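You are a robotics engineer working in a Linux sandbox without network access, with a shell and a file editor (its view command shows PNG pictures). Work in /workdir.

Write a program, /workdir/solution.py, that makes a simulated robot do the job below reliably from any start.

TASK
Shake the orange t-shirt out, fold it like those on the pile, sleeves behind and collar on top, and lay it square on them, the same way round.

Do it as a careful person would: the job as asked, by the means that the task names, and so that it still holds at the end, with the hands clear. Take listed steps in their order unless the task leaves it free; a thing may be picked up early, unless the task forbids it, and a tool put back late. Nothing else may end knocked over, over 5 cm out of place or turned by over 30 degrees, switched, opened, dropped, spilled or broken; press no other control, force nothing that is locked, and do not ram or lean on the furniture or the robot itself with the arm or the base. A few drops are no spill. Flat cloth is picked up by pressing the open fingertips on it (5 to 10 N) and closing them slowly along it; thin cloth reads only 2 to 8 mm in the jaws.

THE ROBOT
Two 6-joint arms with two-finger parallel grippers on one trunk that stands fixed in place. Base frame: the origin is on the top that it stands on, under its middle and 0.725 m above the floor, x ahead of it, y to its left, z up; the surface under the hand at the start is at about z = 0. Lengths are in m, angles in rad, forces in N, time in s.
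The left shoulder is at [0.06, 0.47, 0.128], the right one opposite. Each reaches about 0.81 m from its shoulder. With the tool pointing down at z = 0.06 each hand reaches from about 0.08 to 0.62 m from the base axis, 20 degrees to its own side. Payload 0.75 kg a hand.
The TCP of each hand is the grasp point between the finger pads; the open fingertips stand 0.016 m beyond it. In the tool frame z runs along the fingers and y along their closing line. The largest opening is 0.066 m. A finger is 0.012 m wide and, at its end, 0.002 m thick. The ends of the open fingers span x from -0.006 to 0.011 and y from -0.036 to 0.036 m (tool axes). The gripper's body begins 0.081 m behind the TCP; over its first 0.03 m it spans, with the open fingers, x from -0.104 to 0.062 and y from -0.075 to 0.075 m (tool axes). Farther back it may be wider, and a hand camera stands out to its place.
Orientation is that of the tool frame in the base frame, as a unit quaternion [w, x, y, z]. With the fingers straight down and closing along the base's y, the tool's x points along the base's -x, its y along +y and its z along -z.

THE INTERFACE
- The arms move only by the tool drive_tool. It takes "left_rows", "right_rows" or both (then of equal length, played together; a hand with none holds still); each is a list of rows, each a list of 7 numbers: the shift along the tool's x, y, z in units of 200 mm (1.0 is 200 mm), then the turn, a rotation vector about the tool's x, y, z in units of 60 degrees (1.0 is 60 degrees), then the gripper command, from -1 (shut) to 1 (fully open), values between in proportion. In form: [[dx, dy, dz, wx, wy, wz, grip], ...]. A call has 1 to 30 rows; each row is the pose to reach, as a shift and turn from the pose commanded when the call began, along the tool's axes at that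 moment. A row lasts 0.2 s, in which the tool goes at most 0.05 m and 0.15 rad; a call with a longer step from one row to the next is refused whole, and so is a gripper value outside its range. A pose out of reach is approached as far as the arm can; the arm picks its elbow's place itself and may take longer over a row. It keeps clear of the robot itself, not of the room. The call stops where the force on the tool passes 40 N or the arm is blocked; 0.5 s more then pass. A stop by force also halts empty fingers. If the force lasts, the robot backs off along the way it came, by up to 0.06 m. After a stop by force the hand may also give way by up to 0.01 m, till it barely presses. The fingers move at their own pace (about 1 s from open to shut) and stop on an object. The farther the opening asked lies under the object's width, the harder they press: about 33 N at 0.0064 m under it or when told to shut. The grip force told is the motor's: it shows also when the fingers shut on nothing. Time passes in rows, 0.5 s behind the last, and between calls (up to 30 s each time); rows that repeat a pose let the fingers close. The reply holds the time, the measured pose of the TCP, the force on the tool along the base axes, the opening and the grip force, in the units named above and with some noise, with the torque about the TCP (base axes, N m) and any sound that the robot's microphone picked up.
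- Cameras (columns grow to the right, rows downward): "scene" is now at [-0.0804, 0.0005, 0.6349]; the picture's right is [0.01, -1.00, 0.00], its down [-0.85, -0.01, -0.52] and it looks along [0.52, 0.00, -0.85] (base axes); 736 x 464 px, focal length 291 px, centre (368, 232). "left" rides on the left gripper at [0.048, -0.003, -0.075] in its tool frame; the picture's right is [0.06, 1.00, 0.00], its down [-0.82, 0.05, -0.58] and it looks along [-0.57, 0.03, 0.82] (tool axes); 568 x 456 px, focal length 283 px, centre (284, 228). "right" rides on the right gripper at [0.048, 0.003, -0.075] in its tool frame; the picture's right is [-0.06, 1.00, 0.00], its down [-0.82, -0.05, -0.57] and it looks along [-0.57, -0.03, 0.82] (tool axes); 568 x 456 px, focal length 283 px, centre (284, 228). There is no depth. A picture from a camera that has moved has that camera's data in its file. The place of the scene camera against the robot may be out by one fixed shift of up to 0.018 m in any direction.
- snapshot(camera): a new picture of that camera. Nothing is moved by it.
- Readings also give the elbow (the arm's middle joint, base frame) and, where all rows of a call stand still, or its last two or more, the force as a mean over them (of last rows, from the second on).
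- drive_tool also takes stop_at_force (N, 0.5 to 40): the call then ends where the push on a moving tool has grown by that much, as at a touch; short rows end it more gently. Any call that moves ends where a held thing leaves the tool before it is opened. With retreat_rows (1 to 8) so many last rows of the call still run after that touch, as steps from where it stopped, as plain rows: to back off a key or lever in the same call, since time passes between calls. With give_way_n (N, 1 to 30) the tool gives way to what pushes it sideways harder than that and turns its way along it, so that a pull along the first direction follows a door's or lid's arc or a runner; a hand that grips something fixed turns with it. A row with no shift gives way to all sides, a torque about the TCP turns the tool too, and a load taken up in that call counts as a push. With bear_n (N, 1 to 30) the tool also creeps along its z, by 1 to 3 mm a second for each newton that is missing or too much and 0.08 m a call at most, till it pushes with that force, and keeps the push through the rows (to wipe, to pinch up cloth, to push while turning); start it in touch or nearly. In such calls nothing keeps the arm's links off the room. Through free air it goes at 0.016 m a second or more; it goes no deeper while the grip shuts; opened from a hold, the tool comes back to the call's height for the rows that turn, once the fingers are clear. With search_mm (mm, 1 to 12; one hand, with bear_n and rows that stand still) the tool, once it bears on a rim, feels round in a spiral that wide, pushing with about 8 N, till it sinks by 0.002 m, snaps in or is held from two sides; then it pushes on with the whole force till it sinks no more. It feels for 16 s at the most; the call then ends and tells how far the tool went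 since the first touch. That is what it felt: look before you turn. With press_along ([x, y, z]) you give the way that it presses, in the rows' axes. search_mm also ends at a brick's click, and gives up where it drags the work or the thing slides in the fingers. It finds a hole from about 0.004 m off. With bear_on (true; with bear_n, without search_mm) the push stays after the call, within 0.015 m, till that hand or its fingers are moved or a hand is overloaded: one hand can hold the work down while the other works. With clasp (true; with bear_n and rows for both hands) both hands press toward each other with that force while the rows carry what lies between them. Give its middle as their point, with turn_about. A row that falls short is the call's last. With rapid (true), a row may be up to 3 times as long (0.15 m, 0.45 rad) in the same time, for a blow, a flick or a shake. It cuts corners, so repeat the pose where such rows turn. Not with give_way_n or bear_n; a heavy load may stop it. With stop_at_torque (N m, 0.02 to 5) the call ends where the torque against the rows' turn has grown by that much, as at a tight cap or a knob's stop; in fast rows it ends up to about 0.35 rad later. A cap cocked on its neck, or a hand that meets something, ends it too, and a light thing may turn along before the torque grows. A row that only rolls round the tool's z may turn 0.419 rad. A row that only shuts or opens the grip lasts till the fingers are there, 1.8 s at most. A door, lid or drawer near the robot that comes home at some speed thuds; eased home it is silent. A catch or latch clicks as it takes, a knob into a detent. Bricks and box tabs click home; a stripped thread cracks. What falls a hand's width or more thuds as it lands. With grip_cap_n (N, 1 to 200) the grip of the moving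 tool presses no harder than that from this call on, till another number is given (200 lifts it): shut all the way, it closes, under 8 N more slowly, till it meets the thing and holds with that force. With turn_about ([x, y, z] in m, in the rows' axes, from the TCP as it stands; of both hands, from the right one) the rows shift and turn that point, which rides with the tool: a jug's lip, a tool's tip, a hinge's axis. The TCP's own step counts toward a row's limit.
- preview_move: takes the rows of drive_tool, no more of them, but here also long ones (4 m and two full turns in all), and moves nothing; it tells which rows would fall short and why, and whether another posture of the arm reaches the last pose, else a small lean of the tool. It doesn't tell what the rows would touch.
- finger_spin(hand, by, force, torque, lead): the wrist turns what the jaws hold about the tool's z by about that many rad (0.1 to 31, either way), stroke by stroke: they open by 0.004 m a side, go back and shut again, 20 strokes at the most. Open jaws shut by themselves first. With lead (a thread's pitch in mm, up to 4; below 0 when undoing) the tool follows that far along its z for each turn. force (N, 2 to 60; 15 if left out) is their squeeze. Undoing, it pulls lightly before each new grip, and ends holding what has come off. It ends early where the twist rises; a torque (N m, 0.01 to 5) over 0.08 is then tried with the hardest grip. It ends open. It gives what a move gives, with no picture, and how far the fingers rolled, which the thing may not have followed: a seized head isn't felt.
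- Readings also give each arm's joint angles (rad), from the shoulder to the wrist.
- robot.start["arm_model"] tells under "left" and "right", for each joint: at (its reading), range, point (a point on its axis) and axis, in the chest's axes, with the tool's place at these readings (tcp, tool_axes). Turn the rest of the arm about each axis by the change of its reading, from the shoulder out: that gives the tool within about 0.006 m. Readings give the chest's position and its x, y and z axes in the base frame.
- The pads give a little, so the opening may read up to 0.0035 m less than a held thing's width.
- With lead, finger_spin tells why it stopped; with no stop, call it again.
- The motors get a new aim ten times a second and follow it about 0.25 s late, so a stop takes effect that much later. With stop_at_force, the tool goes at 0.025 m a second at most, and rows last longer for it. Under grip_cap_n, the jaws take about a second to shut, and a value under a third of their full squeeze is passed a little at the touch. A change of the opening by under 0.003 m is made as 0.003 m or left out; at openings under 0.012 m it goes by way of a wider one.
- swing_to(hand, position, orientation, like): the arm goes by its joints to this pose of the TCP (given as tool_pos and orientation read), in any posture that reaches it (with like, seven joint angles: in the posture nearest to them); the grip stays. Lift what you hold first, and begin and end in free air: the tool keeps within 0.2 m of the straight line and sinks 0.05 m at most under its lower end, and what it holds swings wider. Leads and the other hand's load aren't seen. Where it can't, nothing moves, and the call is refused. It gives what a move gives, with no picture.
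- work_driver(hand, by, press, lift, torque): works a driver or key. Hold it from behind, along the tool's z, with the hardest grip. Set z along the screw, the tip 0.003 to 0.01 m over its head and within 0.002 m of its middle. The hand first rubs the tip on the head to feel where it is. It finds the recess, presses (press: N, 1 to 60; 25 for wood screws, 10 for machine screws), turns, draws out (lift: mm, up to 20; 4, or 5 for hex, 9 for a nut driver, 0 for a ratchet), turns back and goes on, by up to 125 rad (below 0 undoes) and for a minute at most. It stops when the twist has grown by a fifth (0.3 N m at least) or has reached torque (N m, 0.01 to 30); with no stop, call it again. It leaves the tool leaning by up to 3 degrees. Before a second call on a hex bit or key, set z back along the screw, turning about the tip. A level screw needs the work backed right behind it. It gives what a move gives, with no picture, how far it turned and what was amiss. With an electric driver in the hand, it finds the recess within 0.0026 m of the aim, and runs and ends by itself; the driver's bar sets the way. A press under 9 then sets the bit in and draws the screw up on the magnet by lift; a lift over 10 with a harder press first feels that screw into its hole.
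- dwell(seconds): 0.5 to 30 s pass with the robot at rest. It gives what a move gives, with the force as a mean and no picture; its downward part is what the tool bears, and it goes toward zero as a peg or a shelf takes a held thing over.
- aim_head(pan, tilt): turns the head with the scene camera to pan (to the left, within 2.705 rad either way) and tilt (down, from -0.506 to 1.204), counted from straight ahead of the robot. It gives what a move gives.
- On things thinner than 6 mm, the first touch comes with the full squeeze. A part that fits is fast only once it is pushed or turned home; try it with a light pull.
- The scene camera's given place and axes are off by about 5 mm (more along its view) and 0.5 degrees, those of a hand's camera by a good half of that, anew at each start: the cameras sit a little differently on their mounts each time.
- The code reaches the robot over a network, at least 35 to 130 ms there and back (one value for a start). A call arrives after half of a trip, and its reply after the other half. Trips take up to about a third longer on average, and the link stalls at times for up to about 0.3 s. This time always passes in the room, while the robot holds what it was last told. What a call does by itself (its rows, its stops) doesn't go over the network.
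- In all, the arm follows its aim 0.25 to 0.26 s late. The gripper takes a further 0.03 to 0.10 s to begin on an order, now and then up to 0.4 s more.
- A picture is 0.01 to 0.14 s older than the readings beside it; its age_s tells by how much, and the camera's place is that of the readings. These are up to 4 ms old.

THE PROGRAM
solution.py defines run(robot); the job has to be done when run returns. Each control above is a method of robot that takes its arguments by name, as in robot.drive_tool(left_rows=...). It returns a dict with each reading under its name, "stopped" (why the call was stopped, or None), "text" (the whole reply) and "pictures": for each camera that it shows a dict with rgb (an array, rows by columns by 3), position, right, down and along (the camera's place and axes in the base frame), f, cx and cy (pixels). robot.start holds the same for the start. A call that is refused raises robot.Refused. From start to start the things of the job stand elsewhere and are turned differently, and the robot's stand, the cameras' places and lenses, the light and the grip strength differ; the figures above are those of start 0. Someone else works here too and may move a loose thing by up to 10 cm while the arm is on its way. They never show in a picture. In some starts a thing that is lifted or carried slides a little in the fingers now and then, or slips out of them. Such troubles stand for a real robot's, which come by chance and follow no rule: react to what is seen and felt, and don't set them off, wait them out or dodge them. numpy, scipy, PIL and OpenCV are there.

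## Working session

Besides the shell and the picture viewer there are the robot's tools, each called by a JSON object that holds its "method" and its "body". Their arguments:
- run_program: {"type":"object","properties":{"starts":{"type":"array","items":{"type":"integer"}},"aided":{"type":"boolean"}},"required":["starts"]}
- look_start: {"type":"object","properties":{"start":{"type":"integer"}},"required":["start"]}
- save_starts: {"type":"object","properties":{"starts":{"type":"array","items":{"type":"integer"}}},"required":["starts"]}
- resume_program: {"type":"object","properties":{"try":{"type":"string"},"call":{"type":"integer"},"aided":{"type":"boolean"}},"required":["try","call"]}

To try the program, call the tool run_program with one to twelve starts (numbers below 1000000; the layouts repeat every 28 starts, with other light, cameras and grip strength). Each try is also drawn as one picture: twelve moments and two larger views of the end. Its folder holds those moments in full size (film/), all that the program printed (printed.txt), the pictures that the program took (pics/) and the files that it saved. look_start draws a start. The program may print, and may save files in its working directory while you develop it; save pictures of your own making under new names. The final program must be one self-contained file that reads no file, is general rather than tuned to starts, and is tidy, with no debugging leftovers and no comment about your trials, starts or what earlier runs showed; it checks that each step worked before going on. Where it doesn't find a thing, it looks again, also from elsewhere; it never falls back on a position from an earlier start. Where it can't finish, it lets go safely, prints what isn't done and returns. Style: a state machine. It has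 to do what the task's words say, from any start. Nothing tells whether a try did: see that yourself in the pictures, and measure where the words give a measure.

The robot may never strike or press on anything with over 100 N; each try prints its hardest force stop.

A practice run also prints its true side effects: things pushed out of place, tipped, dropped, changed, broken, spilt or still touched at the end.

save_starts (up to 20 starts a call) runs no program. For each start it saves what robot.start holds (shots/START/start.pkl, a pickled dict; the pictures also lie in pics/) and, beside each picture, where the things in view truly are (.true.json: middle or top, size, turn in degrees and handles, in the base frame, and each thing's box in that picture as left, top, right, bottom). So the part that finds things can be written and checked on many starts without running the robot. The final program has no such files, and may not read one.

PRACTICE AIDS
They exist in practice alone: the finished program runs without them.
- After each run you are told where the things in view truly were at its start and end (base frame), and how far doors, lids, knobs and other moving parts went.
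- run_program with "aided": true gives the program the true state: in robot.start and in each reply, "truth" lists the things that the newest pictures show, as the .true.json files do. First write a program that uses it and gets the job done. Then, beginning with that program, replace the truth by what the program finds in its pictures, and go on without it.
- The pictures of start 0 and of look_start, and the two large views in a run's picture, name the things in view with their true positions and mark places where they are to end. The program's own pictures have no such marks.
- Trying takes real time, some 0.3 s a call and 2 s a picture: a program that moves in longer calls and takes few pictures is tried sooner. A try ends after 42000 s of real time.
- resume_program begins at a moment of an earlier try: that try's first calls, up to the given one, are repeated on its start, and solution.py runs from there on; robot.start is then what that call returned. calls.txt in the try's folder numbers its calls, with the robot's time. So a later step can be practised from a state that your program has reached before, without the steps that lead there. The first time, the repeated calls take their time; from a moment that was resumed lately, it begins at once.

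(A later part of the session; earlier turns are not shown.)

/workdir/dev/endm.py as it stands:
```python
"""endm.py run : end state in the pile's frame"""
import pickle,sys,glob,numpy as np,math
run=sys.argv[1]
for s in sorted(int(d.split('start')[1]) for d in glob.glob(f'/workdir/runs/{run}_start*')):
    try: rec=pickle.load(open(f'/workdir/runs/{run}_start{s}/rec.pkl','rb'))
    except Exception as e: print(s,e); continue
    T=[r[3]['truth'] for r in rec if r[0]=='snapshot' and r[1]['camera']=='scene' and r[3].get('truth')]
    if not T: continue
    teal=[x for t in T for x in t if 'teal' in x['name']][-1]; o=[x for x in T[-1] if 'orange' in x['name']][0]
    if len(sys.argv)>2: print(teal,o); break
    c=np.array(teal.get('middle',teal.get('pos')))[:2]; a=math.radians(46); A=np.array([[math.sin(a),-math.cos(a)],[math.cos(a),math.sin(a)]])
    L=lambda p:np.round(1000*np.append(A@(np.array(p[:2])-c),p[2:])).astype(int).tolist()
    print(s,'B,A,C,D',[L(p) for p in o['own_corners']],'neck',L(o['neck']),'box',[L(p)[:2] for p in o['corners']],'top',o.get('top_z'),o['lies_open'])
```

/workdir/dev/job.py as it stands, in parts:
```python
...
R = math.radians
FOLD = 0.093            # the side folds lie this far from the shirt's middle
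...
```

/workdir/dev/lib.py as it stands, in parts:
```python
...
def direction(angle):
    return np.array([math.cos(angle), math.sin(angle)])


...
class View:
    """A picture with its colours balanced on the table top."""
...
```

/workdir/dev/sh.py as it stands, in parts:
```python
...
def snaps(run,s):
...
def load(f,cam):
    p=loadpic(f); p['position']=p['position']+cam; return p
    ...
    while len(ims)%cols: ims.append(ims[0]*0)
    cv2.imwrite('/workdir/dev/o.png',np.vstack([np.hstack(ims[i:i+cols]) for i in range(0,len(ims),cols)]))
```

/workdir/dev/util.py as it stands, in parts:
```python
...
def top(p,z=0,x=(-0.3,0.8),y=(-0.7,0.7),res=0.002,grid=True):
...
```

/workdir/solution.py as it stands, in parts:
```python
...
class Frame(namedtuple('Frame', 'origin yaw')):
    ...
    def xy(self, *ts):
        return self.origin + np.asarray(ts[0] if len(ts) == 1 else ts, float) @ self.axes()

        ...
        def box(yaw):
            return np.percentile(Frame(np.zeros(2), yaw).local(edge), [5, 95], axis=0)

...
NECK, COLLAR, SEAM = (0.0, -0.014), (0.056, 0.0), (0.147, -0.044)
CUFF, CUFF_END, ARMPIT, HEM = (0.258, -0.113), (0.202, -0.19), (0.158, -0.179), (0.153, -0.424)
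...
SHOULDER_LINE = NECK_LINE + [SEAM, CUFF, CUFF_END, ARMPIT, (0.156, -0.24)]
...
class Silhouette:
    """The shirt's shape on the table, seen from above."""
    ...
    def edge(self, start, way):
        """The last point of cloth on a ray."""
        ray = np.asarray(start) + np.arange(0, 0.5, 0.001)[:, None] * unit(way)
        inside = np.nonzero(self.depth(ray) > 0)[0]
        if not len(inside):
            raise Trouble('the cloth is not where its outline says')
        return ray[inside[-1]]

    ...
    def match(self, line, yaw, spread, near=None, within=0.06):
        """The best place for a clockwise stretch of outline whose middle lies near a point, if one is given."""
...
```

```bash
cd /workdir/dev; sed -i "s/teal.get('middle',teal.get('pos'))/teal['centre']/" endm.py; python3 endm.py 015; sed -n '/STATE fold_onto_pile/,$p' ../runs/015_start5/log.txt | sed -E 's/F\[[^]]*\]//g' | cut -c1-170; cat fake.py dry.py
```

```text
0 B,A,C,D [[94, -64, 42], [-81, -35, 61], [-24, -73, 43], [43, -59, 54]] neck [7, -111, 43] box [[-96, 113], [-114, -85], [113, -92], [95, 118]] top 0.072 0.36
1 B,A,C,D [[121, -62, 9], [-132, -44, 2], [20, -56, 51], [39, -72, 43]] neck [-23, -118, 40] box [[-107, -99], [104, -96], [89, 103], [-98, 114]] top 0.076 0.35
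2 B,A,C,D [[82, -74, 49], [-114, -62, 2], [-1, -38, 49], [69, -97, 46]] neck [-17, -121, 38] box [[-108, 107], [-111, -98], [135, -84], [84, 107]] top 0.078 0.36
3 B,A,C,D [[111, -66, 11], [-103, -65, 28], [-41, -101, 45], [85, -103, 40]] neck [-14, -122, 29] box [[-98, 100], [-132, -92], [134, -79], [94, 84]] top 0.081 0.37
4 B,A,C,D [[131, -55, 2], [-113, -40, 3], [-5, -48, 50], [89, -77, 45]] neck [-40, -117, 40] box [[-120, -91], [135, -99], [99, 105], [-100, 121]] top 0.069 0.39
5 B,A,C,D [[91, -67, 46], [-83, -69, 47], [12, -31, 48], [37, -52, 55]] neck [-23, -100, 43] box [[-111, -81], [126, -77], [102, 104], [-89, 113]] top 0.079 0.32
6 B,A,C,D [[69, -76, 49], [-90, -101, 54], [23, -31, 60], [37, -86, 43]] neck [-44, -105, 47] box [[-86, 112], [-100, -106], [120, -82], [72, 110]] top 0.081 0.32
7 B,A,C,D [[77, -69, 52], [-85, -90, 52], [28, -41, 55], [22, -80, 46]] neck [2, -112, 43] box [[-96, 105], [-107, -98], [122, -76], [80, 119]] top 0.083 0.33
8 B,A,C,D [[141, -48, 2], [-81, -73, 47], [-32, -56, 58], [115, -69, 1]] neck [-18, -113, 43] box [[-113, -94], [127, -81], [106, 98], [-104, 104]] top 0.077 0.34
9 B,A,C,D [[-353, 58, 2], [-219, 163, 4], [-174, -171, 15], [-281, -192, 7]] neck [-48, -178, 7] box [[-363, 54], [-296, -208], [13, -156], [-174, 184]] top 0.062 0.55
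10 B,A,C,D [[100, -65, 37], [-31, -76, 56], [2, -51, 49], [43, -100, 43]] neck [-6, -119, 39] box [[-88, 111], [-101, -89], [120, -101], [99, 109]] top 0.074 0.34
11 B,A,C,D [[-252, 54, 2], [-152, 110, 7], [-115, -185, 13], [-101, -200, 6]] neck [23, -249, 2] box [[-295, 36], [-145, -258], [67, -238], [-106, 130]] top 0.063 0.53
STATE fold_onto_pile
LOOK fold_onto_pile
  #63 snap scene [[0.354, 0.126, 0.001], [0.26, 0.191, 0.002], [0.226, -0.161, 0.007], [0.163, -0.123, 0.007]] [0.129, -0.209, 0.002] 0.54
STRIP 1.0 [-0.002  0.017] [[-0.112, 0.085], [-0.11, 0.083], [-0.107, 0.082], [-0.105, 0.085], [-0.104, 0.087]] [-0.    -0.421]
  #64 t=118.9 (3350s) n=10 rapid | l [0.174, 0.024, 0.082]  w0.0477 | r [0.304, -0.063, 0.084]  w0.0479 
  #65 t=119.9 (3360s) n=2 | l [0.175, 0.015, 0.027]  w0.0477 | r [0.307, -0.059, 0.028]  w0.0479 
  #66 t=127.8 (3719s) n=9 bear_n | l [0.178, 0.01, 0.023]  w0.0061 | r [0.307, -0.053, 0.02]  w0.0061 
PINCH left [0.177 0.012 0.026] [0.178 0.01  0.023] 0.006
PINCH right [ 0.308 -0.055  0.026] [ 0.307 -0.053  0.02 ] 0.006
  #67 t=129.8 (3784s) n=7 rapid | l [0.355, -0.075, 0.227]  w0.0053 | r [0.458, -0.182, 0.24]  w0.0053 
LOOK ready
  #68 snap scene [[0.476, -0.188, 0.045], [0.347, -0.1, 0.028], [0.431, -0.126, 0.086], [0.444, -0.15, 0.059]] [0.383, -0.133, 0.02] 0.1
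  #69 t=132.0 (3866s) n=8 | l [0.495, 0.066, 0.077]  w0.0053 | r [0.585, -0.052, 0.072]  w0.0049 
LOOK placed
  #70 snap scene [[0.499, -0.171, 0.046], [0.373, -0.051, 0.047], [0.468, -0.091, 0.048], [0.47, -0.122, 0.055]] [0.394, -0.116, 0.043] 0.3
  #71 t=141.3 (4128s) n=15 rapid | l [0.199, 0.4, 0.236]  w0.0304 | r [0.201, -0.398, 0.235]  w0.03 
LOOK end
  #72 snap scene [[0.499, -0.171, 0.046], [0.373, -0.052, 0.047], [0.467, -0.091, 0.048], [0.47, -0.123, 0.055]] [0.394, -0.116, 0.043] 0.32
  #73 t=142.7 (4132s) n=4 rapid | l [0.348, 0.108, 0.085]  w0.0659 
LOOK fold_onto_pile1
  #74 snap left [[0.499, -0.171, 0.046], [0.373, -0.052, 0.047], [0.467, -0.091, 0.048], [0.47, -0.123, 0.055]] [0.394, -0.116, 0.043] 0.32
"""Dry-run robot: checks row limits, reach, joint limits and clearances."""
import numpy as np, pickle, math
from scipy.spatial.transform import Rotation as Rot
from kin import ik, SH
class Refused(Exception): pass
def spheres(h,p,R):
    M=R.as_matrix(); out=[]
    for loc,r in [((0,0,0),.015),((0,0,-.04),.03),((0,.045,-.1),.033),((0,-.045,-.1),.033),((-.078,0,-.12),.034),((.045,0,-.085),.022),((0,0,-.14),.04),((0,0,-.2),.04)]:
        out.append((p+M@np.array(loc),r))
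    w=p-0.2*M[:,2]; d=w-SH[h]; rr=np.hypot(d[0],d[1]); D=min(np.linalg.norm(d),.605)
    up=np.arctan2(d[2],rr)+np.arccos((.306**2+D*D-.09)/(2*.306*D)); e=SH[h]+.306*np.array([np.cos(up)*d[0]/rr,np.cos(up)*d[1]/rr,np.sin(up)])
    for t in np.linspace(0,1,7): out.append((e+t*(w-e),.04))
    return np.array([o[0] for o in out]),np.array([o[1] for o in out])
class Fake:
    Refused=Refused
    def __init__(s,sid=0,pics=None):
        s.start=pickle.load(open(f'/workdir/shots/{sid}/start.pkl','rb')); s.pics=pics; s.st=dict(s.start); s.clock=0; s.wall=.62; s.n=0
        s.p={h:np.array(s.start[h+'_tool_pos']) for h in SH}
        s.R={h:Rot.from_quat(np.roll(s.start[h+'_orientation'],-1)) for h in SH}
    def rep(s):
        s.n+=1
        for h in SH:
            s.st[h+'_tool_pos']=s.p[h].tolist(); s.st[h+'_orientation']=np.roll(s.R[h].as_quat(),1).tolist()
            s.st[h+'_force']=[0,0,0]; s.st[h+'_moment']=[0,0,0]
        s.st['clock']=round(s.clock,1); s.st['stopped']=None
        return dict(s.st)
    def aim_head(s,**k): s.clock+=1; return s.rep()
    def dwell(s,seconds): s.clock+=seconds; return s.rep()
    def snapshot(s,camera):
        r=s.rep()
        if s.pics: r['pictures']={camera:s.pics(camera)}
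        return r
    def drive_tool(s,**k):
        hs=[h for h in SH if h+'_rows' in k]; n=len(k[hs[0]+'_rows']); assert n<=30
        p0=dict(s.p); R0=dict(s.R); m=3 if k.get('rapid') else 1; worst={}
        def note(key,val,lim):
            if val<lim: worst[key]=min(worst.get(key,9),round(float(val),3))
        for i in range(n):
            for h in hs:
                r=np.array(k[h+'_rows'][i]); p=p0[h]+R0[h].apply(r[:3]*.2); R=R0[h]*Rot.from_rotvec(r[3:6]*np.pi/3)
                if np.linalg.norm(p-s.p[h])>.05*m+1e-9 or (R*s.R[h].inv()).magnitude()>.15*m+1e-9: raise Refused(f'row {i} {h}')
                s.p[h]=p; s.R[h]=R; s.st[h+'_width']=max(0.003,(r[6]+1)*.033)
                q=ik(h,p,R); note(h+' reach',.606-q['d'],.012)
                if 'q' in q:
                    note(h+' pitch',q['q'][4],.25); note(h+' pitchmax',2.19-q['q'][4],.05); note(h+' roll',3.0-abs(q['q'][5]),.2); note(h+' elbow',3.1-q['q'][2],.1)
            S={h:spheres(h,s.p[h],s.R[h]) for h in SH}
            note('hands',(np.linalg.norm(S['left'][0][:,None]-S['right'][0][None],axis=2)-S['left'][1][:,None]-S['right'][1][None]).min(),.025)
            for h in hs:
                c,r=S[h]
                note(h+' post',(np.hypot(c[:,0]+.08*np.clip(c[:,2]-.0,0,1)/.63*0.5,c[:,1])-r-.025).min(),.025)
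                note(h+' wall',(s.wall-(c[:,0]-c[:,1])/2**.5-r).min(),.02)
                note(h+' table',(c[2:,2]-r[2:]).min(),.015)
                b=np.linalg.norm(c[:8]-(SH[h]*[1,1,.4]),axis=1)-r[:8]-.1; note(h+' base',b.min(),.02)
        s.clock+=.2*n+.6
        if 'bear_n' in k:
            for h in hs: s.p[h]=s.p[h]-[0,0,.011]
        if worst: print('  call',s.n+1,worst,{h:np.round(s.p[h],2).tolist() for h in hs})
        return s.rep()
import os; os.chdir('/tmp')
import sys; sys.path.insert(0,'/workdir/dev')
from fake import *
exec(open('/workdir/solution.py').read())
def mirrored(line): return [(-t, s) for t, s in line[::-1]]
def poly(pts,hole=None):
    m=np.zeros(map_points(0).shape[:2],np.uint8)
    for p,c in((pts,1),(hole,0)):
        if p is not None: cv2.fillPoly(m,[((np.array(p)-(MAP_X[0],MAP_Y[0]))/MAP_STEP)[:,::-1].round().astype(np.int32)],c)
    return m
half=[NECK,(0.035,-0.011),COLLAR,SEAM,CUFF,CUFF_END,ARMPIT,HEM]; full=np.array(half+mirrored(half)); kite=np.array([(0,-.11),(.02,-.13),(0,-.17),(-.02,-.13)])
strip=[NECK,(0.035,-0.011),COLLAR,(0.093,-0.016),(0.093,-0.424)]; strip=np.array(strip+mirrored(strip))
packet=[NECK,(0.035,-0.011),COLLAR,(0.093,-0.016),(0.093,-0.226)]; packet=np.array(packet+mirrored(packet))
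def box(x,y,r=0.012): return poly([(x-r,y-r),(x+r,y-r),(x+r,y+r),(x-r,y+r)])
def shirt(anchor,xy,yaw,front=True):
    F=Frame(np.zeros(2),R(yaw)); F=Frame(np.array(xy)-F.xy(anchor),R(yaw)); return poly(F.xy(full),F.xy(kite) if front else None)
for sid in map(int,sys.argv[1:]):
    print('=====',sid); cnt={}
    Ls=iter([0.39,0.55]*15); View.hanging_length=lambda s,p: next(Ls)
    def mask(s,z=0):
        t=CUR['last']; cnt[t]=cnt.get(t,0)+1
        if t.startswith('find_tips'): return box(.17,.12) if job_ref[0].pose['left'].p[1]<.33 and job_ref[0].opening['left']==0 and (t=='find_tips1')==(JOB[0].holder=='left') else box(.17,-.06)
        if t=='spread':
            H=np.array([(.1,.3),(.3,.3),(.3,.08),(.24,-.03),(.1,-.13)])
            return poly(H*[1,-1]+[0,.17] if V.get('first')=='right' and cnt[t]==1 else H)
        if t=='take_collar': return poly([(.1,.3),(.24,.2),(.3,.08),(.3,-.13),(.1,-.13)])
        if t=='take_sleeve': return box(.28,.28)
        if t=='lay_by_sleeves': return shirt(HEM,(.3,.3),202)
        if t.startswith('lay_by_diagonal'): return shirt((.093,-.044),(.19,0),200)
        if t=='turn_over': return shirt((.093,-.044),(.205,-.166),250,cnt[t]>1)
        if t.startswith('fold_onto') or t.startswith('check_strip'): return poly(Frame(STRIP_MIDDLE-.22*direction(FOLD_LINE),R(242)).xy(strip),Frame(STRIP_MIDDLE-.22*direction(FOLD_LINE),R(242)).xy(kite))
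        if t.startswith('inspect'): P=JOB[0].pile.frame; return poly(Frame(P.xy(0,-.114),P.yaw+math.pi).xy(packet))
        return box(.15,.13,.08)
    View.cloth_mask=mask
    f=Fake(sid); pic=__import__('util').loadpic(f'/workdir/runs/009_start{sid%12}/pics/002_scene.png'); f.pics=lambda c: pic
    _log=log; JOB=[None]; job_ref=[None]; _init=Job.__init__
    def init(s,r): _init(s,r); JOB[0]=s; job_ref[0]=s.arms
    Job.__init__=init
    def log(*a):
        _log(*a)
        if a[0]=='STATE': print('      ',a[1],round(f.clock))
        if a[0]=='TROUBLE' or a[0] in('SHOULDER','HEM','STRIP','SPREAD','FINAL') and os.environ.get('V'): print(*a)
    f.wall=find_pile(View(pic)).frame.origin@[.707,-.707]+.188; run(f); log=_log; Job.__init__=_init; print('       end',round(f.clock))
```

```bash
cd /workdir/dev; cp job.py job_015.py; cp lib.py lib_015.py; cat > t10.py <<'E'
import os; os.chdir('/tmp')
import sys; sys.path.insert(0,'/workdir/dev')
from sh import *
exec(open('/workdir/solution.py').read())
L2=[NECK,(0.035,-0.011),COLLAR,SEAM,CUFF,CUFF_END,ARMPIT,(0.156,-0.24)]
ims=[]; res=0.001; box=((0.08,0.38),(-0.2,0.22))
for s in range(12):
    L,cam=snaps('015',s); t,f,T=[x for x in L if x[0].startswith('lay_by_diagonal')][-1]
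    p=load(f,cam); sh=Silhouette(View(p)); im=top(p,0.004,*box,res); im=np.clip(im*(215/np.percentile(im,85)),0,255).astype('u1')
    for line,c in((SHOULDER_LINE,(255,0,0)),(L2,(0,255,0))):
        m=sh.match(line,R(205),R(35)); way=direction(m.frame.yaw); q=sh.edge(m.frame.xy(FOLD,-0.12),way)-0.026*way
        px=lambda P:np.stack([(box[1][1]-P[...,1])/res,(box[0][1]-P[...,0])/res],-1).astype(np.int32)
        cv2.polylines(im,[px(m.frame.xy(np.array(line)))],False,c,1); cv2.circle(im,tuple(map(int,px(q))),3,c,-1); print(s,round(m.quality,2),end='  ')
    print(); cv2.putText(im,str(s),(30,40),0,.7,(255,0,255),2); ims.append(im)
cv2.imwrite('/workdir/dev/o.png',np.vstack([np.hstack(ims[i:i+4]) for i in range(0,12,4)]))
E
python3 t10.py
```

```text
0 0.78  0 0.84  
1 0.7  1 0.7  
2 0.75  2 0.9  
3 0.82  3 0.87  
4 0.65  4 0.73  
5 0.92  5 0.96  
6 0.85  6 0.84  
7 0.85  7 0.89  
8 0.92  8 0.94  
9 0.58  9 0.64  
10 0.69  10 0.77  
11 0.95  11 0.96  
```

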